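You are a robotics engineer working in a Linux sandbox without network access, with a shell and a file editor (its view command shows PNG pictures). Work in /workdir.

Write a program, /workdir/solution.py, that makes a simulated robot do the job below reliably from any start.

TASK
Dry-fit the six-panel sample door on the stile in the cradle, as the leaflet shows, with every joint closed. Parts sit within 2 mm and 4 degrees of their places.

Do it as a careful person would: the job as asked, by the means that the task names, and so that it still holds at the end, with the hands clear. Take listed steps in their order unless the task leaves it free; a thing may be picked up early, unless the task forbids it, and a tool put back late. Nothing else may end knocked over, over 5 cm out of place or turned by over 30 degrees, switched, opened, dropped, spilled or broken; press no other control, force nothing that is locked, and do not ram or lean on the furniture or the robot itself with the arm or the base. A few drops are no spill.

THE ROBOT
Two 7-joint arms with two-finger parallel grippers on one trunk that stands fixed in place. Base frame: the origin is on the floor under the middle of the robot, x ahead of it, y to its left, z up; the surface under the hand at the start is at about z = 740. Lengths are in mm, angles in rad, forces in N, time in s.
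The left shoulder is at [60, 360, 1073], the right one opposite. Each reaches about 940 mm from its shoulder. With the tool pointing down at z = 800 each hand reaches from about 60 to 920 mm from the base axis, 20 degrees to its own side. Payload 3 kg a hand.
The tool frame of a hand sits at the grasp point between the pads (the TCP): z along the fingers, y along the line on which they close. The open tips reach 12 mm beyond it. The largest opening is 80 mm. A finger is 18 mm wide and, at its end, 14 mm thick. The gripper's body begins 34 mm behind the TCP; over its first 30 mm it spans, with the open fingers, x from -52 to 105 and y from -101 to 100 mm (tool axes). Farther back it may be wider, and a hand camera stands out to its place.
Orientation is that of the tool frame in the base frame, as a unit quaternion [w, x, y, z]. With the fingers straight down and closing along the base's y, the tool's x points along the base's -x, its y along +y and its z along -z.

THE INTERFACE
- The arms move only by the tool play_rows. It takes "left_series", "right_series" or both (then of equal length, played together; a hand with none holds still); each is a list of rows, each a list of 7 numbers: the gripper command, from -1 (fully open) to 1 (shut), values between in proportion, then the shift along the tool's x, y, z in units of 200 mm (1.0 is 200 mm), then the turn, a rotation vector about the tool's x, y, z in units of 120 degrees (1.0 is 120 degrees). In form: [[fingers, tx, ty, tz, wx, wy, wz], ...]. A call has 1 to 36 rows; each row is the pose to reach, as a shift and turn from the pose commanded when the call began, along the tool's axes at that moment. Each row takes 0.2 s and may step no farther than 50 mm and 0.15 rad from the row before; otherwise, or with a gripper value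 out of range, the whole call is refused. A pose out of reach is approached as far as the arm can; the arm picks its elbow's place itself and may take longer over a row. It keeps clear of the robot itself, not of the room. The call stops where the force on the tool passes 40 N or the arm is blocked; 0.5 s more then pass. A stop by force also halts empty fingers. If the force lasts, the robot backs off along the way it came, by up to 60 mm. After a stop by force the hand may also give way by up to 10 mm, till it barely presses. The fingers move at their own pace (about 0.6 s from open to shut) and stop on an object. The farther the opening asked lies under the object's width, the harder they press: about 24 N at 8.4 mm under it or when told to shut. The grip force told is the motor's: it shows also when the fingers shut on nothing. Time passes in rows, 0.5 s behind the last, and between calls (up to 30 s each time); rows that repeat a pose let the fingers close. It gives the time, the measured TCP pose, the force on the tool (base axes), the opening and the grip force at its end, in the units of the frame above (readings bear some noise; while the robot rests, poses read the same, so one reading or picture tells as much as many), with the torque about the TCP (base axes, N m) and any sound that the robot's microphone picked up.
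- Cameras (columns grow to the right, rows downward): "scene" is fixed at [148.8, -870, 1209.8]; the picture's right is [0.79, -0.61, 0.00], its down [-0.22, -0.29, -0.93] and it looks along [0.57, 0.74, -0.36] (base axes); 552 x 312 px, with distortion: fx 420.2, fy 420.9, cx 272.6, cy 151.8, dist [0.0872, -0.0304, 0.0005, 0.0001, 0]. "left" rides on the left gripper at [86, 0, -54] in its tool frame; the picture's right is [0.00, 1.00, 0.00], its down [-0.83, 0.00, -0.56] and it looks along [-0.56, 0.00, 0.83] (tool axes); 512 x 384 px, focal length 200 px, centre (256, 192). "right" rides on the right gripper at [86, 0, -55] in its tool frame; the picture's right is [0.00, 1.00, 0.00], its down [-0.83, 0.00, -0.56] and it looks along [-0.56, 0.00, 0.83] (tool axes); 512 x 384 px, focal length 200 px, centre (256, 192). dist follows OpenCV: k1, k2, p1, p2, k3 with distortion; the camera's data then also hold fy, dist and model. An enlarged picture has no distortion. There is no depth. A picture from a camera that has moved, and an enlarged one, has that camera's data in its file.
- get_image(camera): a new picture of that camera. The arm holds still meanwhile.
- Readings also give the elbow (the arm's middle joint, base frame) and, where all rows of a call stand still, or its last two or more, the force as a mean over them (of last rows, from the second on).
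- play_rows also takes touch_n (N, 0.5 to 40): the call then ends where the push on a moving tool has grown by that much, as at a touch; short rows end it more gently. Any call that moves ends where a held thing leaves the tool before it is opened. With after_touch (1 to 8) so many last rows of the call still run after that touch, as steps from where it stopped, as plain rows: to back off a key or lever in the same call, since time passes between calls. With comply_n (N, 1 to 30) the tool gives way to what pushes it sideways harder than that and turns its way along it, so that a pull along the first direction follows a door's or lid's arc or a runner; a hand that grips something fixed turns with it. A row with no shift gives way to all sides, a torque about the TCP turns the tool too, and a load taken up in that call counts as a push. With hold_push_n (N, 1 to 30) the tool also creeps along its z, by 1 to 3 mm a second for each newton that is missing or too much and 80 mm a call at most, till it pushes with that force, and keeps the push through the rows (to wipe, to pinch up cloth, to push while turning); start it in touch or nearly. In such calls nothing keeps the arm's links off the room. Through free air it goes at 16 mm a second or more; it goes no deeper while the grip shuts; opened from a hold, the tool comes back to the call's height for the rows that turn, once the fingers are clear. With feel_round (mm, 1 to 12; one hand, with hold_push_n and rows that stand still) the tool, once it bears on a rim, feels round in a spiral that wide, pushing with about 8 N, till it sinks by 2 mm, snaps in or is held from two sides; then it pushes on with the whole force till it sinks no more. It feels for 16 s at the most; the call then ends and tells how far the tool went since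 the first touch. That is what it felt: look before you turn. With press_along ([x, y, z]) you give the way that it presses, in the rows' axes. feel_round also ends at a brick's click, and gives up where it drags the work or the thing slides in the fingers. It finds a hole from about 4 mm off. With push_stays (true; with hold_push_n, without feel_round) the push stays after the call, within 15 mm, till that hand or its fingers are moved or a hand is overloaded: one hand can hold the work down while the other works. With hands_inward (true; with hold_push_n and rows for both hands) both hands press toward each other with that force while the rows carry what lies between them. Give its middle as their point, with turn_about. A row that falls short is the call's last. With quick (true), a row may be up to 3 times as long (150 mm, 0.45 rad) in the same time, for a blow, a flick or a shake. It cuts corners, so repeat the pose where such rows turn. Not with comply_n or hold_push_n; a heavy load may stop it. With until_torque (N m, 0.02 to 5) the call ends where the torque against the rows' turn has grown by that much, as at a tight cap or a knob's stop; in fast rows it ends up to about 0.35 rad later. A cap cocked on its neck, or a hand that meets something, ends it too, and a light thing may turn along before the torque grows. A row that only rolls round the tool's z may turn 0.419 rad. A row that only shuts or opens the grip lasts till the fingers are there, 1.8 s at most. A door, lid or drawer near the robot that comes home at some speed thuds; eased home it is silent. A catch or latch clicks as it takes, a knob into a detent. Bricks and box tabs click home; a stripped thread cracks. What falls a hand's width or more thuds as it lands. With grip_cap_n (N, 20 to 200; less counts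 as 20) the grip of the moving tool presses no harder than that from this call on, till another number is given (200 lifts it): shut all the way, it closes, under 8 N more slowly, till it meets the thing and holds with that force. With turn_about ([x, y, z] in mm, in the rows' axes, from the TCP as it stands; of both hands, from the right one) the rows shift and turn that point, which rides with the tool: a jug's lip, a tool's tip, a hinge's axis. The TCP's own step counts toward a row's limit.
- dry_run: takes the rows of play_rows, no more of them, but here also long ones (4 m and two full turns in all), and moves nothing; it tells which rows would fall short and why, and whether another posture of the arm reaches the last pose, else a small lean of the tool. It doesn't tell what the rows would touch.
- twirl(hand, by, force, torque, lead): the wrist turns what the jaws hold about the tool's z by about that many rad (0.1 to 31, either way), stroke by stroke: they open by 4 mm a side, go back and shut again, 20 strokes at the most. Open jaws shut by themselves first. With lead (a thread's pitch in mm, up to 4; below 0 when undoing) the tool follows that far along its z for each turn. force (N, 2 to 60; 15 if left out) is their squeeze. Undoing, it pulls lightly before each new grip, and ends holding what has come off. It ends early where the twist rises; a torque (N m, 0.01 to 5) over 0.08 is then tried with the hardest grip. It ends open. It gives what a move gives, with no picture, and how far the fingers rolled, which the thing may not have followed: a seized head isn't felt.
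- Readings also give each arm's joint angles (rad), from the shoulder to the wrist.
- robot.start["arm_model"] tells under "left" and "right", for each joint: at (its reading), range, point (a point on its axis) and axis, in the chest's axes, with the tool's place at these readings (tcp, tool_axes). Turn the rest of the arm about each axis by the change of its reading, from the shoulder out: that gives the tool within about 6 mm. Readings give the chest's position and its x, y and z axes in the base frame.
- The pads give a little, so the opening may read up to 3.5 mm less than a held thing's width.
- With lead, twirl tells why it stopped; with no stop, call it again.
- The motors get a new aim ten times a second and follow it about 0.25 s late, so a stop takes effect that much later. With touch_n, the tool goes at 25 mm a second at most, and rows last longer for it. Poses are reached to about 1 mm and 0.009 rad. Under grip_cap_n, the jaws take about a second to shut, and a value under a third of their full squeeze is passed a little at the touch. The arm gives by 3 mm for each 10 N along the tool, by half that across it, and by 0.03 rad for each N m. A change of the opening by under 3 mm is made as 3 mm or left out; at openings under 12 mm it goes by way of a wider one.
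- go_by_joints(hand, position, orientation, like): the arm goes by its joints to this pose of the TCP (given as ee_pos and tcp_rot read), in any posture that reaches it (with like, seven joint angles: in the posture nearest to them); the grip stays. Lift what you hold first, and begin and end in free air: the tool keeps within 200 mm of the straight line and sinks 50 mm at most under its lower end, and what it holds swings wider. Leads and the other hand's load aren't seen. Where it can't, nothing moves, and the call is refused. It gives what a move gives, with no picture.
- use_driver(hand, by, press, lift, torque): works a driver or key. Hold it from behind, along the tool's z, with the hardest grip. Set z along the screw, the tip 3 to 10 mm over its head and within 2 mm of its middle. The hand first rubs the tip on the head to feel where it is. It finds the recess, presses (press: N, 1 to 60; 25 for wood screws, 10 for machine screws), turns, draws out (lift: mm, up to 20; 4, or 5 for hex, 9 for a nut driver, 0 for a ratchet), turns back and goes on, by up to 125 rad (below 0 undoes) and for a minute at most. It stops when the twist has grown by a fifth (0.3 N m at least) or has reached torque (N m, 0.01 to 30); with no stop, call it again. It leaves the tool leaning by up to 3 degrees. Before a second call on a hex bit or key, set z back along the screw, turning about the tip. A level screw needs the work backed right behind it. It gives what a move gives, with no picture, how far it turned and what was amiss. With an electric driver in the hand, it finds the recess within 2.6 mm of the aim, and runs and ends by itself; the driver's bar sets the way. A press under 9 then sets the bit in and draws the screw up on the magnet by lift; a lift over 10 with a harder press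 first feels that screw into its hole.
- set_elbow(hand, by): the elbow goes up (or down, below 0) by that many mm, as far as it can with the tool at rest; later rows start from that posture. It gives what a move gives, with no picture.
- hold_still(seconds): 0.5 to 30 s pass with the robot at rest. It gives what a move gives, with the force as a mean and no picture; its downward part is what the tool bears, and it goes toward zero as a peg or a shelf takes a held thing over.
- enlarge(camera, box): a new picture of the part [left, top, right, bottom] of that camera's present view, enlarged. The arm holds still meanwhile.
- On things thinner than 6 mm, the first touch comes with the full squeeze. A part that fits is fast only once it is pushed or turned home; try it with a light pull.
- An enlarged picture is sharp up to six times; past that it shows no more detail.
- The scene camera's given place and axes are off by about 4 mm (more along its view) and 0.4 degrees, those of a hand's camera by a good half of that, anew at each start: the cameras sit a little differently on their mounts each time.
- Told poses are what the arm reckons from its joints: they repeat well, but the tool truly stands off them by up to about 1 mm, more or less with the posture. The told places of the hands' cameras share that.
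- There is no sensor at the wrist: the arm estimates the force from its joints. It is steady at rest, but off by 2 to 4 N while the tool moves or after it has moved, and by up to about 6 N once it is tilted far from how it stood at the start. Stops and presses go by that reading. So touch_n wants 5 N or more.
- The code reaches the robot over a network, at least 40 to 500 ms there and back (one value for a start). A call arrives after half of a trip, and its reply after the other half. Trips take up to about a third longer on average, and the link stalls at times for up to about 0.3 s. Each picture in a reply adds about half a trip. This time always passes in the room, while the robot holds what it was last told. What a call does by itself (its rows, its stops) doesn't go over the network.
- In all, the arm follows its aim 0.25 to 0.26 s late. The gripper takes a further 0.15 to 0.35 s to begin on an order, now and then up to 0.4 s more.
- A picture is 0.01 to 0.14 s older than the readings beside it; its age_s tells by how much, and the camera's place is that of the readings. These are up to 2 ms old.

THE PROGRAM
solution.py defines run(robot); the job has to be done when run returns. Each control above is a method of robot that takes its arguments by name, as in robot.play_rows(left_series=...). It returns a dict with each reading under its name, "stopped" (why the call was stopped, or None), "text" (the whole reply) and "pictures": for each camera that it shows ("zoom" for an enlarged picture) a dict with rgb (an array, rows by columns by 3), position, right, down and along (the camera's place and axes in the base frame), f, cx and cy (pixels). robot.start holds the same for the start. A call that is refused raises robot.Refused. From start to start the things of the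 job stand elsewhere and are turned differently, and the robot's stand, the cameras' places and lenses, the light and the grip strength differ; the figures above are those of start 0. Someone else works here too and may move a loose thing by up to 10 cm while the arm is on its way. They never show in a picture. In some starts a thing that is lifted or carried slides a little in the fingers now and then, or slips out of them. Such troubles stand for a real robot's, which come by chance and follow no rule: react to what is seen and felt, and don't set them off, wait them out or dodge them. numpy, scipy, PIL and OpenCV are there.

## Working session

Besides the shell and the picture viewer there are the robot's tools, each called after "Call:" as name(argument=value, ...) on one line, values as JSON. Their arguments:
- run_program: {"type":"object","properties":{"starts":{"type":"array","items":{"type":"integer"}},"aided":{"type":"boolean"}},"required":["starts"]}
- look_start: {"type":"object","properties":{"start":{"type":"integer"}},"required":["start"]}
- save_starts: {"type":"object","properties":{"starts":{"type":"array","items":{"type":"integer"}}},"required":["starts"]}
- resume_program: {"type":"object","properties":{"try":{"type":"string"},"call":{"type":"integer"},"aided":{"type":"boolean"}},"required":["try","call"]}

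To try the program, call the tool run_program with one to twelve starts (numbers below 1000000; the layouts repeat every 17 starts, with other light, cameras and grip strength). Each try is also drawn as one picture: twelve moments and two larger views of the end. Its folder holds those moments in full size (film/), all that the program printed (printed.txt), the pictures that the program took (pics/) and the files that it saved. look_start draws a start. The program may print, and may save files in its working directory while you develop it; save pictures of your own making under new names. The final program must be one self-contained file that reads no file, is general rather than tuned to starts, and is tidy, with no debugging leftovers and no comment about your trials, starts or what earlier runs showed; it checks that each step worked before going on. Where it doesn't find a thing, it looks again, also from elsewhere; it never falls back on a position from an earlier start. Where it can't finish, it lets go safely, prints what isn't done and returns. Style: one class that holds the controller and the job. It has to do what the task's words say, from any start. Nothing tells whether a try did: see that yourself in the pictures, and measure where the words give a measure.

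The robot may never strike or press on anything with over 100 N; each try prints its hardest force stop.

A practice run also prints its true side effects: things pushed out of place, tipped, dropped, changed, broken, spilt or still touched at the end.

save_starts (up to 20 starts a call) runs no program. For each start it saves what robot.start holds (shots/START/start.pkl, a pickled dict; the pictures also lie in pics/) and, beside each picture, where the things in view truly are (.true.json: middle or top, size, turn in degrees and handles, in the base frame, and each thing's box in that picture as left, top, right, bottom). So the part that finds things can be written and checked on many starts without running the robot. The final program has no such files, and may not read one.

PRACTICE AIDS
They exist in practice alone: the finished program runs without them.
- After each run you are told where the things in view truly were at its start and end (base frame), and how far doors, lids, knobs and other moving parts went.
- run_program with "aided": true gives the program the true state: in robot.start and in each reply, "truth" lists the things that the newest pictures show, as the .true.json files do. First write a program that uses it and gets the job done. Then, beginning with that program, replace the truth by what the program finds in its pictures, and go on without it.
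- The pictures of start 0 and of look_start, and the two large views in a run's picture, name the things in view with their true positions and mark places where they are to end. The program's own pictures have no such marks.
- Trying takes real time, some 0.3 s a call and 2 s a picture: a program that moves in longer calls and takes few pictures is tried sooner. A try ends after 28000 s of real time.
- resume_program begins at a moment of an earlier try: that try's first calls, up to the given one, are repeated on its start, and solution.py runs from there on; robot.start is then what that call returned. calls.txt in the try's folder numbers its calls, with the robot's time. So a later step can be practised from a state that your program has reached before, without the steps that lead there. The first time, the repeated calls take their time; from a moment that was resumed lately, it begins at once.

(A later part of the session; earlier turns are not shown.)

View /workdir/pics/a.png

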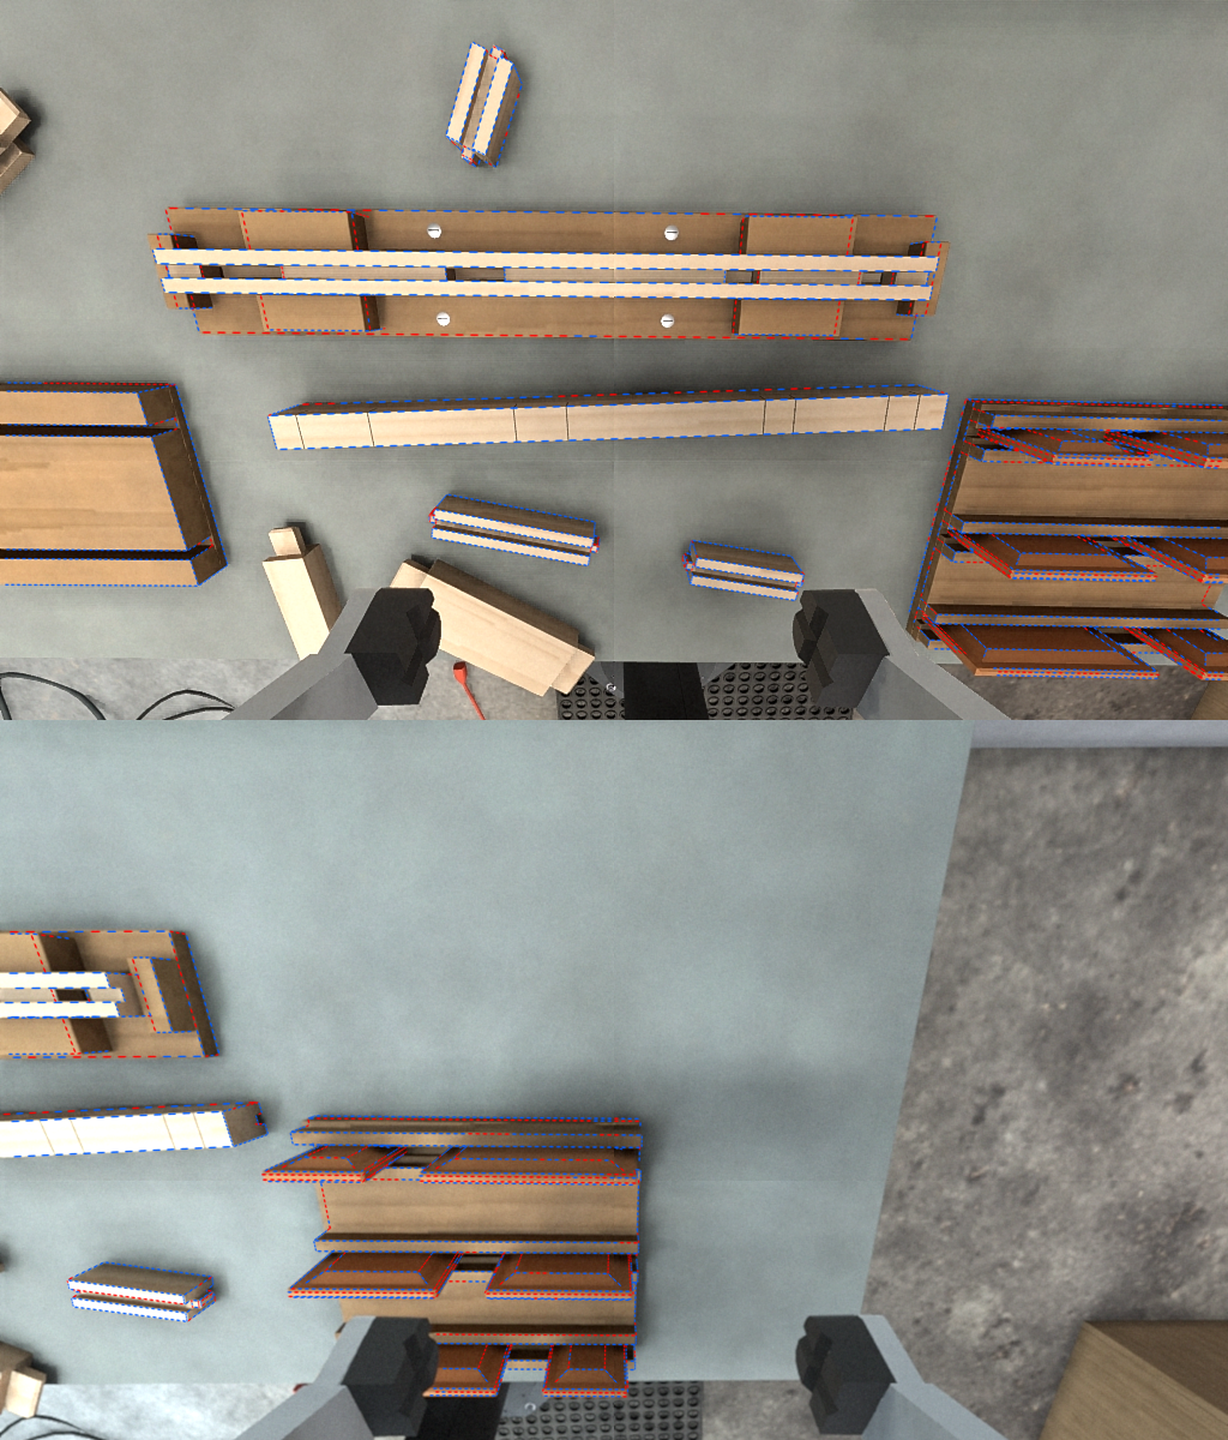

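```bash
cd /workdir; ls -la . dev data; wc -l dev/*.py
```

```text
.:
total 48
drwxr-xr-x  8 agent agent 4096 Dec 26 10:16 .
drwxr-xr-x 22 root  root  4096 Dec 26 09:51 ..
drwxr-xr-x  2 agent agent 4096 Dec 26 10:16 data
drwxr-xr-x  2 agent agent 4096 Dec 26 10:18 dev
-rw-r--r--  1 agent agent  536 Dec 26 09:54 lst.py
drwxr-xr-x  2 agent agent 4096 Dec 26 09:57 pics
drwxr-xr-x 25 agent agent 4096 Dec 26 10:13 runs
drwxr-xr-x 25 agent agent 4096 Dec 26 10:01 shots
-rw-r--r--  1 agent agent 7017 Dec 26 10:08 solution.py
drwxr-xr-x  3 agent agent 4096 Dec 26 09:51 start0

data:
total 588416
drwxr-xr-x 2 agent agent     4096 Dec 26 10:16 .
drwxr-xr-x 8 agent agent     4096 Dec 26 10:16 ..
-rw-r--r-- 1 agent agent 35442609 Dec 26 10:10 L0.pkl
-rw-r--r-- 1 agent agent 35442609 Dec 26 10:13 L1.pkl
-rw-r--r-- 1 agent agent 35442611 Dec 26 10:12 L10.pkl
-rw-r--r-- 1 agent agent 35442609 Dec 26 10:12 L11.pkl
-rw-r--r-- 1 agent agent 35442606 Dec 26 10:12 L12.pkl
-rw-r--r-- 1 agent agent 35442609 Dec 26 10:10 L13.pkl
-rw-r--r-- 1 agent agent 35442611 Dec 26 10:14 L14.pkl
-rw-r--r-- 1 agent agent 35442609 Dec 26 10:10 L15.pkl
-rw-r--r-- 1 agent agent 35442606 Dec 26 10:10 L16.pkl
-rw-r--r-- 1 agent agent 35442609 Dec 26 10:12 L2.pkl
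-rw-r--r-- 1 agent agent 35442609 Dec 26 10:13 L3.pkl
-rw-r--r-- 1 agent agent 35442606 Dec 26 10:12 L4.pkl
-rw-r--r-- 1 agent agent 35442609 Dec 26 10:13 L5.pkl
-rw-r--r-- 1 agent agent 35442609 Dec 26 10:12 L6.pkl
-rw-r--r-- 1 agent agent 35442609 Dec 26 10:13 L7.pkl
-rw-r--r-- 1 agent agent 35442606 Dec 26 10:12 L8.pkl
-rw-r--r-- 1 agent agent 35442609 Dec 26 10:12 L9.pkl

dev:
total 68
drwxr-xr-x 2 agent agent 4096 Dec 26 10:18 .
drwxr-xr-x 8 agent agent 4096 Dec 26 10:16 ..
-rw-r--r-- 1 agent agent 2556 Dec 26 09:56 base.py
-rw-r--r-- 1 agent agent 3437 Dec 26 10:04 base2.py
-rw-r--r-- 1 agent agent  270 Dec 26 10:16 data.py
-rw-r--r-- 1 agent agent 2370 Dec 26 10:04 kin.py
-rw-r--r-- 1 agent agent 1082 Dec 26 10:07 meas.py
-rw-r--r-- 1 agent agent  598 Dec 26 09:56 mont.py
-rw-r--r-- 1 agent agent 2051 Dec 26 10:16 p1_geom.py
-rw-r--r-- 1 agent agent 5890 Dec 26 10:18 p2_shapes.py
-rw-r--r-- 1 agent agent 7312 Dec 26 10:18 p3_vision.py
-rw-r--r-- 1 agent agent  525 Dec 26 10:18 t1.py
-rw-r--r-- 1 agent agent 2384 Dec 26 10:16 t_cal.py
-rw-r--r-- 1 agent agent 2285 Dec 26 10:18 util.py
-rw-r--r-- 1 agent agent 1210 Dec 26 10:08 x1.py
   47 dev/base.py
   61 dev/base2.py
   10 dev/data.py
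   43 dev/kin.py
   19 dev/meas.py
   12 dev/mont.py
   79 dev/p1_geom.py
  118 dev/p2_shapes.py
  140 dev/p3_vision.py
   10 dev/t1.py
   43 dev/t_cal.py
   39 dev/util.py
   22 dev/x1.py
  643 total
```

```bash
cd /workdir; cat dev/p1_geom.py dev/p2_shapes.py dev/p3_vision.py
```

```text
"""Dry-fits the six-panel sample door on the stile in the cradle.

Lengths are in mm, angles in rad. A pose is a 4 x 4 matrix. A part's own frame has x along the
stiles, y through the door's thickness and z up, as the part stands in the finished door.
"""
import itertools
from types import SimpleNamespace

import cv2
import numpy as np
from scipy.optimize import least_squares
from scipy.spatial import ConvexHull, cKDTree
from scipy.spatial.transform import Rotation

HANDS = ("left", "right")
UP = np.array([0.0, 0.0, 1.0])
rad = np.radians
inv = np.linalg.inv


# ---------------------------------------------------------------- poses

def length(v):
    return np.linalg.norm(v, axis=-1)


def unit(v):
    return v / np.maximum(length(v), 1e-9)[..., None]


def rot(axis, angle):
    """Rotation matrices about the coordinate axis 0, 1 or 2."""
    angle = np.asarray(angle, float)
    i, j = (axis + 1) % 3, (axis + 2) % 3
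    R = np.zeros(angle.shape + (3, 3))
    R[..., axis, axis] = 1
    R[..., i, i] = R[..., j, j] = np.cos(angle)
    R[..., j, i] = np.sin(angle)
    R[..., i, j] = -np.sin(angle)
    return R


def frame(R=np.eye(3), p=(0, 0, 0)):
    R, p = np.asarray(R, float), np.asarray(p, float)
    T = np.zeros(np.broadcast_shapes(R.shape[:-2], p.shape[:-1]) + (4, 4))
    T[..., :3, :3], T[..., :3, 3], T[..., 3, 3] = R, p, 1
    return T


def shift(x=0.0, y=0.0, z=0.0):
    return frame(p=(x, y, z))


def turn(axis, degrees):
    return frame(rot(axis, rad(degrees)))


def from_twist(v):
    return frame(Rotation.from_rotvec(v[3:]).as_matrix(), v[:3])


def to_twist(T):
    return np.r_[T[:3, 3], Rotation.from_matrix(T[:3, :3]).as_rotvec()]


def apply(T, points):
    return points @ np.swapaxes(T[..., :3, :3], -1, -2) + (T[..., None, :3, 3] if T.ndim > 2 else T[:3, 3])


def apart(A, B):
    """Distance and angle in degrees between two poses."""
    v = to_twist(inv(A) @ B)
    return length(v[:3]), np.degrees(length(v[3:]))


def between(A, B, share):
    return A @ from_twist(to_twist(inv(A) @ B) * share)


# ---------------------------------------------------------------- shapes

GROOVE, DEPTH, THICK = 3.6, 6.0, 11.0   # half width and depth of the grooves, half thickness of the frame
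RAILS = {"bottom rail": (56, -170.0, (1,)), "lock rail": (44, -41.0, (-1, 1)),
         "frieze rail": (30, 107.0, (-1, 1)), "top rail": (30, 182.0, (-1,))}   # width, place, grooved sides
BAYS = {"medium": (79, -102.5), "long": (111, 36.5), "short": (45, 144.5)}      # width, place


def block(*spans):
    """Corners of a box; each span is a half size or a (low, high) pair."""
    return np.array(list(itertools.product(*[s if np.ndim(s) else (-s, s) for s in spans])), float)


def both_sides(points, axis):
    return [points, points * np.where(np.arange(3) == axis, -1, 1)]


def depth_in(planes, points):
    """How deep points lie in the union of convex pieces; below 0 outside."""
    return -(np.einsum("pkj,nj->npk", planes[..., :3], points) + planes[..., 3]).max(2).min(1)


def make_shape(pieces, boxes=None, flips=(), colour=None):
    """A solid of convex pieces with samples of its outer edges; flips are the axes of its half-turn symmetries."""
    hulls = [ConvexHull(p) for p in pieces]
    planes = [np.unique(h.equations.round(5) + 0.0, axis=0) for h in hulls]
    most = max(map(len, planes))
    planes = np.array([np.resize(p, (most, 4)) for p in planes])
    samples, lines = [], []
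    for hull in hulls:
        for i, j in ((i, j) for i, near in enumerate(hull.neighbors) for j in near if i < j):
            n1, n2 = hull.equations[[i, j], :3]
            a, b = hull.points[np.intersect1d(hull.simplices[i], hull.simplices[j])]
            size = length(b - a)
            if n1 @ n2 > 0.95 or size < 4:
                continue
            count = int(np.clip(size / 4, 3, 48))
            at = a + np.outer((np.arange(count) + 0.5) / count, b - a)
            bare = np.ones(count, bool)
            for n, other in ((n1, n2), (n2, n1)):
                bare &= depth_in(planes, at + 0.05 * n - 0.2 * unit(other - n * (n @ other))) < 0
            samples += [np.r_[p, unit(b - a), n1, n2, size / count] for p in at[bare]]
            if bare.all() and size > 25:
                lines.append((a, b))
    samples = np.array(samples)
    boxes = np.array([(p.min(0), p.max(0)) for p in boxes or pieces])
    return SimpleNamespace(
        planes=planes, boxes=boxes, low=boxes[:, 0].min(0), high=boxes[:, 1].max(0), lines=np.array(lines),
        at=samples[:, :3], along=samples[:, 3:6], normals=samples[:, 6:12].reshape(-1, 2, 3), span=samples[:, 12],
        flips=[np.eye(4)] + [turn(axis, 180) for axis in flips], colour=colour)


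def stile_shape():
    cuts = [-211] + [x + s * (w / 2 - DEPTH + 0.3) for w, x, _ in RAILS.values() for s in (-1, 1)] + [211]
    cheeks = both_sides(block(211, (GROOVE, THICK), 16), 1)
    webs = [block(span, GROOVE, (-5, 16 - DEPTH)) for span in np.reshape(cuts, (-1, 2))]
    return make_shape(cheeks + webs + [block(211, GROOVE, (-16, -5))], [block(211, THICK, 16)], colour="pale")


def rail_shape(width, grooves):
    half = width / 2
    core = block([s * (half - DEPTH * (s in grooves)) for s in (-1, 1)], GROOVE, 63)
    tenon = np.r_[block(half - DEPTH, 3.3, 81), block(half - DEPTH - 2, 1.3, 83)]
    return make_shape(both_sides(block(half, (GROOVE, THICK), 63), 1) + [core, tenon],
                      [block(half, THICK, 63), tenon], (0, 1, 2) if len(grooves) == 2 else (0,), "pale")


def muntin_shape(bay):
    half = bay / 2 - 0.3
    stub = np.r_[block(half + 4.3, 3, 6.5), block(half + 5.3, 2, 5.5)]
    return make_shape(both_sides(block(half, (GROOVE, THICK), 13), 1) + [block(half, GROOVE, 13 - DEPTH), stub],
                      [block(half, THICK, 13), stub], (0, 1, 2), "pale")


def panel_shape(bay):
    half = bay / 2 + 5.5
    slab = np.r_[block(half - 1.5, 3, 29), block(half, 1.5, 30.5)]
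    field = np.r_[block(half - 7, 3, 23.5), block(half - 15.5, 7, 15)]
    return make_shape([slab, field], [slab, block(half - 11, 7, 19.5)], (0, 1, 2), "red")


def cradle_shape():
    jaws = [b for side in both_sides(block((107, 167), (11.4, 31.4), (-16, 4)), 0) for b in both_sides(side, 1)]
    stops = both_sides(block((212, 222), 20, (-16, -2)), 0)
    return make_shape([block(225, 35, (-28, -16))] + jaws + stops, flips=(2,), colour="brown")


def panel_holder_shape():
    walls = [wall + (0, y, 0) for y in (-75, 0, 75) for wall in both_sides(block(110, (7.4, 15.4), (-6, 14)), 1)]
    return make_shape([block(110, 95, (-14, -6))] + walls, flips=(2,), colour="brown")


def rail_holder_shape():
    pieces = [block(85, 70, (-14, -6)), block(85, 41.4, (-6, 14))] + both_sides(block(85, (48.6, 70), (-6, 14)), 1)
    return make_shape(pieces, flips=(2,), colour="brown")


SHAPES = {"stile": stile_shape(), "cradle": cradle_shape(),
          "panel holder": panel_holder_shape(), "rail holder": rail_holder_shape(),
          **{name: rail_shape(width, grooves) for name, (width, _, grooves) in RAILS.items()},
          **{f"{name} muntin": muntin_shape(bay) for name, (bay, _) in BAYS.items()},
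          **{f"{name} panel": panel_shape(bay) for name, (bay, _) in BAYS.items()}}


def make_thing(kind, pose):
    return SimpleNamespace(kind=kind, shape=SHAPES[kind], pose=pose)


def hand_boxes(gap):
    """The gripper and the last link in the tool frame: six boxes of the fingers, then the rest."""
    half = gap / 2
    finger = [block(9, (half, half + 14.2), (-7, 11.5)), block(10, (half + 7, half + 22), (-18, -7)),
              block(11, (half + 2, half + 26), (-34, -18))]
    body = [block(22, 101, (-105, -34)), block((-52, -22), 17, (-82, -43)), block((68, 106), 16, (-82, -43)),
            block((22, 68), 6, (-96, -66)), block(44, 101, (-145, -105)), block(44, 44, (-255, -145))]
    return np.array([(p.min(0), p.max(0)) for p in [b for f in finger for b in both_sides(f, 1)] + body])


# ---------------------------------------------------------------- fitting shapes to pictures

def make_picture(rgb, camera, f, centre, screens=()):
    """screens are the (pose, boxes) of the robot's own parts that may hide things."""
    rgb = np.asarray(rgb, np.float32)
    tone = cv2.GaussianBlur(np.log(rgb + 40), (0, 0), 0.8)
    return SimpleNamespace(rgb=rgb, camera=camera, f=f, centre=np.array(centre) - 0.5, screens=list(screens),
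                           size=np.array(rgb.shape[1::-1]),
                           slopes=[cv2.Sobel(tone, -1, dx, 1 - dx, scale=1 / 8) for dx in (1, 0)])


def project(picture, points):
    """Pixel places and depths of points."""
    local = apply(inv(picture.camera), points)
    depth = np.maximum(local[..., 2], 1e-3)
    return picture.centre + picture.f * local[..., :2] / depth[..., None], depth


def in_frame(picture, pixels, border=4):
    return ((pixels > border) & (pixels < picture.size - 1 - border)).all(-1)


def sample(image, pixels):
    return cv2.remap(image, pixels.astype(np.float32), None, cv2.INTER_LINEAR, borderMode=cv2.BORDER_REPLICATE)


def through_box(eye, points, low, high):
    """Which sight lines pass through a box."""
    way = points - eye
    way = np.where(abs(way) < 1e-9, 1e-9, way)
    a, b = (low - eye) / way, (high - eye) / way
    return np.maximum(np.minimum(a, b).max(-1), 0) < np.minimum(np.maximum(a, b).min(-1), 1)


def hidden(eye, points, things, screens=(), own=None):
    """Which points can't be seen from eye. Things other than own count a little larger than they are."""
    out = np.zeros(len(points), bool)
    for pose, boxes in screens:
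        back = inv(pose)
        out |= through_box(apply(back, eye), apply(back, points)[:, None], boxes[:, 0] - 1, boxes[:, 1] + 1).any(1)
    for thing in things:
        back, shape = inv(thing.pose), thing.shape
        start, ends = apply(back, eye), apply(back, points)
        near = np.flatnonzero(through_box(start, ends, shape.low, shape.high) & ~out)
        if len(near):
            normals, way = shape.planes[..., :3], ends[near] - start
            rate = np.einsum("pkj,nj->npk", normals, way)
            rate[abs(rate) < 1e-9] = 1e-9
            cross = -(normals @ start + shape.planes[..., 3] + (0.03 if thing is own else 0)) / rate
            enter = np.where(rate < 0, cross, 0).max(2)
            leave = np.minimum(np.where(rate > 0, cross, 1).min(2), 1 - 1.5 / length(way)[:, None])
            out[near] = (enter < leave).any(1)
    return out


def seen_samples(picture, thing, things):
    """Indices of the edge samples of thing that the picture shows."""
    shape, eye = thing.shape, picture.camera[:3, 3]
    sight = unit(apply(inv(thing.pose), eye) - shape.at)
    facing = (shape.normals @ sight[..., None]).max((1, 2)) > 0.05
    facing &= abs((sight * shape.along).sum(1)) < 0.95
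    points = apply(thing.pose, shape.at)
    index = np.flatnonzero(facing & in_frame(picture, project(picture, points)[0]))
    others = [t for t in things if t is not thing]
    return index[~hidden(eye, points[index], [thing] + others, picture.screens, thing)] if len(index) else index


def edge_offsets(picture, thing, index, reach):
    """Looks for each sample's edge across it, up to reach mm away.

    Returns the offsets in pixels, the edges' strengths, the pixels per mm and the
    change of each offset with a shift of the sample (base axes).
    """
    R = picture.camera[:3, :3]
    pixels, depth = project(picture, apply(thing.pose, thing.shape.at[index]))
    slant, scale = (pixels - picture.centre) / picture.f, picture.f / depth
    along = thing.shape.along[index] @ thing.pose[:3, :3].T @ R
    tangent = unit(along[:, :2] - slant * along[:, 2:])
    normal = tangent[:, ::-1] * (1, -1)
    span = max(2.0, reach * np.median(scale))
    steps = np.arange(-np.ceil(span) - 1, np.ceil(span) + 2)
    spots = pixels[:, None] + steps[:, None] * normal[:, None]
    gx, gy = (sample(g, spots) for g in picture.slopes)
    nx, ny = (normal[:, k, None, None].astype(np.float32) for k in (0, 1))
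    strength = length(gx * nx + gy * ny) - 0.7 * length(gx * ny - gy * nx)
    before, middle, after = strength[:, :-2], strength[:, 1:-1], strength[:, 2:]
    peaks = np.where((middle >= before) & (middle > after), np.maximum(middle, 0), 0)
    best = (np.sqrt(np.minimum(peaks, 0.2)) * np.exp(-(steps[1:-1] / span) ** 2 * 1.5)).argmax(1)
    a, b, c = (v[np.arange(len(best)), best] for v in (before, peaks, after))
    offset = steps[1:-1][best] + np.where(b > 0, 0.5 * (a - c) / np.minimum(a - 2 * b + c, -1e-6), 0)
    pull = np.c_[normal, -(normal * slant).sum(1)] @ R.T * scale[:, None]
    return offset, b, scale, pull


def fit(loose, things, pictures, reaches=(3, 2, 1.2, 0.8), trust=(3.0, 2.0), sway=None):
    """Moves the loose things till their edges match the pictures.

    trust is how far (mm, degrees) a thing is expected to be off. With sway (mm, degrees, one
    pair for each picture) the cameras are moved too.
    """
    movers = [(t, "pose", trust) for t in loose] + [(p, "camera", s) for p, s in zip(pictures, sway or ())]
    prior = np.concatenate([np.repeat([1 / mm, 1 / rad(degrees)], 3) ** 2 for _, _, (mm, degrees) in movers])
    moved = np.zeros(len(prior))
    fitted = list(loose) + [t for t in things if sway and all(t is not l for l in loose)]
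    for k, reach in enumerate(reaches):
        if k % 3 == 0:
            seen = [(i, j, seen_samples(p, t, things)) for i, t in enumerate(fitted) for j, p in enumerate(pictures)]
        H, g = np.diag(prior), -prior * moved
        for i, j, index in seen:
            if len(index) < 3:
                continue
            thing, picture = fitted[i], pictures[j]
            offset, strength, scale, pull = edge_offsets(picture, thing, index, reach)
            spread = np.hypot(0.5, 0.25 * reach * scale)
            weight = np.clip(strength / 0.05 - 0.2, 0, 1) / (1 + (offset / spread) ** 2) ** 2 / spread ** 2
            points = apply(thing.pose, thing.shape.at[index])
            slots = [(i, 1, thing.pose)] * (i < len(loose)) + [(len(loose) + j, -1, picture.camera)] * bool(sway)
            J = np.hstack([sign * np.c_[pull, np.cross(points - T[:3, 3], pull)] for _, sign, T in slots])
            columns = np.concatenate([6 * slot + np.arange(6) for slot, _, _ in slots])
            H[np.ix_(columns, columns)] += J.T @ (J * weight[:, None])
            g[columns] += J.T @ (weight * offset)
        step = np.linalg.solve(H, g)
        moved += step
        for (mover, field, _), v in zip(movers, step.reshape(-1, 6)):
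            T = getattr(mover, field)
            setattr(mover, field, frame(Rotation.from_rotvec(v[3:]).as_matrix() @ T[:3, :3], T[:3, 3] + v[:3]))


def edge_support(thing, things, pictures, slack=0.7):
    """For each edge sample: in how many pictures it should show, and in how many it does."""
    due, found = np.zeros((2, len(thing.shape.at)))
    for picture in pictures:
        index = seen_samples(picture, thing, things)
        if len(index):
            offset, strength, scale, _ = edge_offsets(picture, thing, index, slack)
            due[index] += 1
            found[index] += np.clip(strength / 0.02 - 0.4, 0, 1) * (abs(offset) < np.maximum(1.0, slack * scale))
    return due, found
```

```bash
cd /workdir; cat dev/kin.py dev/base2.py dev/x1.py dev/util.py dev/data.py dev/t1.py
```

```text
import numpy as np
from scipy.spatial.transform import Rotation
LIMITS=np.array([[-2.86,2.86],[-1.727,1.727],[-2.86,2.86],[.105,3.036],[-2.86,2.86],[-.575,3.124],[-3.647,2.076]])
SHOULDER=np.array([60.,-360,1073]); UPPER=np.array([82.5,0,316]); FORE=np.array([-82.5,0,384]); WRIST=np.array([-88.,0,207])
MIRROR=np.diag([1.,-1,1,1])
def rot(axis,a):
    a=np.asarray(a,float); R=np.zeros(a.shape+(3,3)); i,j=(axis+1)%3,(axis+2)%3
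    R[...,axis,axis]=1; R[...,i,i]=R[...,j,j]=np.cos(a); R[...,j,i]=np.sin(a); R[...,i,j]=-R[...,j,i]
    return R
def frame(R=np.eye(3),p=(0,0,0)):
    R,p=np.asarray(R,float),np.asarray(p,float)
    T=np.zeros(np.broadcast_shapes(R.shape[:-2],p.shape[:-1])+(4,4)); T[...,:3,:3]=R; T[...,:3,3]=p; T[...,3,3]=1
    return T
def fk(hand,q):
    q=np.asarray(q,float)
    R=rot(2,q[...,0])@rot(1,q[...,1])@rot(2,q[...,2]); e=SHOULDER+R@UPPER
    R=R@rot(1,q[...,3]); w=e+R@FORE
    R=R@rot(2,q[...,4])@rot(1,q[...,5]); T=frame(R@rot(2,q[...,6]),w+R@WRIST)
    if hand=='left': return MIRROR@T@MIRROR,e*[1,-1,1],w*[1,-1,1]
    return T,e,w
def ik_all(hand,T,n=96):
    if hand=='left': T=MIRROR@T@MIRROR
    q7=np.linspace(*LIMITS[6],n+2)[1:-1]
    R6=T[:3,:3]@rot(2,-q7); d=np.einsum('nji,j->ni',R6,SHOULDER-T[:3,3])+WRIST
    a,b=np.linalg.norm(UPPER),np.linalg.norm(FORE); c=((d**2).sum(1)-a*a-b*b)/(2*a*b)
    q4=np.arccos(np.clip(c,-1,1))+np.arctan2(UPPER[0],UPPER[2])-np.arctan2(FORE[0],FORE[2])
    v=-FORE-rot(1,-q4)@UPPER; s=-d[:,1]/v[:,0]
    ok=(abs(c)<1)&(abs(s)<1); R6,d,q4,v,s,q7=[np.concatenate([x[ok]]*2) for x in (R6,d,q4,v,s,q7)]
    q5=np.arcsin(s); m=ok.sum(); q5[m:]=(2*np.pi-q5[m:])%(2*np.pi)-np.pi
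    q6=(np.arctan2(v[:,0]*np.cos(q5),v[:,2])-np.arctan2(d[:,0],d[:,2])+2)%(2*np.pi)-2
    R=R6@rot(1,-q6)@rot(2,-q5)@rot(1,-q4)
    out=[]
    for g in (1,-1):
        out.append(np.stack([np.arctan2(g*R[:,1,2],g*R[:,0,2]),g*np.arccos(np.clip(R[:,2,2],-1,1)),np.arctan2(g*R[:,2,1],-g*R[:,2,0]),q4,q5,q6,q7],1))
    q=np.concatenate(out)
    return q[((q>LIMITS[:,0])&(q<LIMITS[:,1])).all(1)]
def pcost(hand,q):
    m=np.minimum(q-LIMITS[:,0],LIMITS[:,1]-q); m[:,3]=np.minimum(m[:,3],q[:,3]-.467)
    return (np.maximum(0,.45-m)**2).sum(1)*20+.15*q[:,2]**2+.1*q[:,0]**2+.08*q[:,4]**2+.03*(q[:,6]+.3)**2
def ik(hand,T):
    q=ik_all(hand,T)
    if not len(q): return None,99
    c=pcost(hand,q); return q[c.argmin()],c.min()
import pickle
from PIL import Image
rad=np.radians
DOWN=np.diag([-1.,1,-1])
CAM=frame(np.array([[0,1,0],[-.8263,0,-.5632],[-.5632,0,.8263]]).T,[86,0,-54])
class B:
    def __init__(s,robot):
        s.r=robot; s.last=robot.start; s.g={'left':-1.,'right':-1.}; s.cmd={h:s.pose(h) for h in s.g}; s.truth=robot.start.get('truth')
    def pose(s,h):
        return frame(Rotation.from_quat(s.last[h+'_tcp_rot'],scalar_first=True).as_matrix(),s.last[h+'_ee_pos'])
    def q(s,h): return np.array(s.last[h+'_joint angles'])
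    def take(s,r):
        s.last={**s.last,**r}
        if r.get('truth'): s.truth=r['truth']
        return r
    def move(s,h,T=None,g=None,step=45,ang=.13,hold=0,**kw):
        T=s.cmd[h] if T is None else T
        if g is not None: s.g[h]=g
        D=np.linalg.inv(s.cmd[h])@T; rv=Rotation.from_matrix(D[:3,:3]).as_rotvec(); d=D[:3,3]
        n=int(max(1,np.ceil(np.linalg.norm(d)/step),np.ceil(np.linalg.norm(rv)/ang)))
        rows=[[s.g[h],*(d*min(i,n)/n/200),*(rv*min(i,n)/n/rad(120))] for i in range(1,n+1+hold)]
        r=s.take(s.r.play_rows(**{h+'_series':[[float(v) for v in x] for x in rows]},**kw))
        off=np.linalg.norm(s.pose(h)[:3,3]-T[:3,3])
        s.cmd[h]=s.pose(h) if r['stopped'] or off>4 else T
        if r['stopped'] or off>4: print('move off',off,r['stopped'],[l for l in r['text'].split('\n') if not l.startswith(('left_','right_','chest','time_s'))])
        return r
    def go(s,h,T,q=None):
        if q is None: q=ik(h,T)[0]
        try:
            r=s.take(s.r.go_by_joints(hand=h,position=T[:3,3].tolist(),orientation=Rotation.from_matrix(T[:3,:3]).as_quat(scalar_first=True).tolist(),like=q.tolist()))
        except s.r.Refused as e:
            print('refused',e); return False
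        s.cmd[h]=T
        off=np.linalg.norm(s.pose(h)[:3,3]-T[:3,3])
        if off>2 or abs(s.q(h)-q).max()>.1: print('go off',round(off,1),(s.q(h)-q).round(2),r['stopped'])
        return True
    def zoom(s,h,P,size,name=None):
        C=s.pose(h)@CAM; d=C[:3,:3].T@(np.array(P)-C[:3,3]); u=d[:2]/d[2]*200+[256,192]
        w=max(86,min(512,size*200/d[2]))
        l=np.clip(u[0]-w/2,0,512-w); t=np.clip(u[1]-w*3/8,0,384-w*.75)
        r=s.take(s.r.enlarge(camera=h,box=[int(l),int(t),int(l+w),int(t+w*.75)]))
        if name:
            pickle.dump(dict(r['pictures']['zoom'],truth=s.truth,tool=s.pose(h)),open(name+'.pkl','wb'))
            Image.fromarray(r['pictures']['zoom']['rgb']).save(name+'.png')
        return r['pictures']['zoom']
    def look(s,h,P,yaw,pitch,dist,size,name,zmin=830):
        V=rot(2,rad(yaw))@rot(1,rad(34.3-pitch))@DOWN@CAM[:3,:3]; C=np.array(P)-V[:,2]*dist
        best=None
        for roll in range(-180,180,30):
            for off in (0,-15,-30):
                T=frame(V@rot(2,rad(roll))@rot(0,rad(off)),C)@np.linalg.inv(CAM)
                low=min((T@[x,y,z,1])[2] for x,y,z in [(0,55,12),(0,-55,12),(-52,100,-34),(-52,-100,-34),(40,100,-34),(40,-100,-34),(105,0,-34),(60,0,-220),(-60,0,-220),(0,60,-220),(0,-60,-220)])
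                q,c=ik(h,T); c+=abs(off)*.01+abs(roll)*.002
                if low>zmin and (best is None or c<best[0]): best=c,T,q
        if best is None or best[0]>50: print(name,'no view'); return
        c,T,q=best
        U=s.cmd[h].copy(); 
        if U[2,3]<950: U[2,3]=950; U[0,3]-=20; s.move(h,U)
        U=T.copy(); U[2,3]=max(950,U[2,3])
        if not s.go(h,U): return
        s.move(h,T); s.zoom(h,P,size,name)
def view(b,h,C,P):
    z=np.array(P,float)-C; z/=np.linalg.norm(z); x=np.cross([1,0,0],z); x/=np.linalg.norm(x)
    V=np.stack([x,np.cross(z,x),z],1); best=None
    for roll in range(-180,180,30):
        T=frame(V@rot(2,rad(roll))@rot(0,rad(-12)),C)@np.linalg.inv(CAM)
        q,c=ik(h,T); c+=.3*abs(np.sin(rad(roll)))
        if best is None or c<best[0]: best=c,T,q
    if best[0]>50: print('no view',C); return
    if not b.go(h,best[1],best[2]): return
    out=[b.take(b.r.get_image(camera=h))['pictures'][h]]
    for box in ([0,0,256,192],[256,0,512,192],[0,192,256,384],[256,192,512,384]):
        out.append(b.take(b.r.enlarge(camera=h,box=box))['pictures']['zoom'])
    return dict(hand=h,tool=b.pose(h),q=b.q(h),pics=out,truth=b.truth)
def run(robot):
    b=B(robot); V=[]
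    home={'left':frame(DOWN,[400,450,1100]),'right':frame(DOWN,[400,-450,1100])}
    b.go('right',home['right'])
    for h,ys in (('left',(110,350,590)),('right',(-110,-330,-520))):
        for y in ys: V.append(view(b,h,np.array([560,y,1060.]),[680,y,740]))
        for y in ys[::-1]: V.append(view(b,h,np.array([810,y,1060.]),[770,y,740]))
        b.go(h,home[h])
    pickle.dump([v for v in V if v],open('survey.pkl','wb'))
from data import *
G=lib(); globals().update(G)
def stitch(wide,tiles):
    out=np.zeros((768,1024,3),np.float32)
    for t,(u,v) in zip(tiles,((0,0),(256,0),(0,192),(256,192))):
        a=cv2.resize(t['rgb'],(256,192),interpolation=cv2.INTER_AREA).astype(np.float32).reshape(-1,3); b=wide['rgb'][v:v+192,u:u+256].reshape(-1,3).astype(np.float32)
        ok=(a.max(1)<240)&(b.max(1)<240)
        out[2*v:2*v+384,2*u:2*u+512]=t['rgb']*(b[ok].sum(0)/a[ok].sum(0))
    return out
def campose(w): return frame(Rotation.from_matrix(np.stack([w['right'],w['down'],w['along']],1)).as_matrix(),w['position'])
def load(f):
    P=[];T={}
    for v in pickle.load(open(f,'rb')):
        w=v['pics'][0]; C=campose(v['pics'][2])
        hb=hand_boxes(80)
        p=make_picture(stitch(w,v['pics'][1:]),C,v['pics'][1]['f'],(512,384),[(v['tool'],hb[:7])]); p.hand=v['hand']; p.tool=v['tool']; p.told=C; p.drift=max(apart(C,campose(x))[0] for x in v['pics'][1:])
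        P.append(p)
        for t in v['truth']: T[t['name'],tuple(t['centre'])]=t
    return P,list(T.values())
def draw(p,things,sc=1,colors=None):
    im=np.clip(p.rgb,0,255).astype(np.uint8)
    if sc!=1: im=cv2.resize(im,None,fx=sc,fy=sc,interpolation=cv2.INTER_CUBIC)
    for t in things:
        i=seen_samples(p,t,things)
        if not len(i): continue
        o,s,scale,_=edge_offsets(p,t,i,.7); ok=(s>.015)&(abs(o)<np.maximum(1,.7*scale))
        d=t.shape.along[i]*t.shape.span[i,None]*.25
        a=(project(p,apply(t.pose,t.shape.at[i]-d))[0]+.5)*sc-.5; b=(project(p,apply(t.pose,t.shape.at[i]+d))[0]+.5)*sc-.5
        for x,y,k in zip(a,b,ok): cv2.line(im,tuple((x*16).astype(int).tolist()),tuple((y*16).astype(int).tolist()),(0,90,255) if k else (255,0,0),1,cv2.LINE_AA,4)
    return im
def kindof(n): return n.replace('door ','').replace('raised ','')
def fromtruth(T):
    out=[]
    for t in T:
        if t['tilt'] in (0,180) and 'door rail' not in t['name']:
            out.append(make_thing(kindof(t['name']),shift(*t['centre'])@turn(2,t['yaw'])@turn(0,t['tilt'])))
            if t['name']=='door stile' and t['centre'][2]==768: out.append(make_thing('cradle',out[-1].pose))
    return out
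def pp(T): return ' '.join(f'{v:7.2f}' for v in np.r_[T[:3,3],Rotation.from_matrix(T[:3,:3]).as_euler('ZYX',degrees=True)])
import pickle,sys,os,time
sys.path.insert(0,"/workdir/dev"); from mont import mont
os.chdir('/workdir')
def lib(*names):
    g={}
    import glob
    src=''
    for f in sorted(glob.glob('dev/p[0-9]_*.py')):
        exec(compile(open(f).read(),f,'exec'),g)
    return g
from util import *
P,T=load('data/L10.pkl'); print([round(p.drift,2) for p in P])
th=fromtruth(T); print({k:len(s.at) for k,s in SHAPES.items()})
t=time.time()
fit([],th,P,(8,8,6,6,5,4,3,2),sway=[(3,.4)]*len(P)); print(time.time()-t)
fit(th,th,P,(3,2,2,1.2,.8,.8),sway=[(3,.4)]*len(P)); print(time.time()-t)
for p in P: print(p.hand,pp(inv(p.told)@p.camera))
for x in th:
    d,f=edge_support(x,th,P); print(x.kind.ljust(14),pp(x.pose),round(f.sum()/d.sum(),2))
mont([draw(P[i],th)[:600] for i in (5,10)],'pics/a.png',1,1.2)
```

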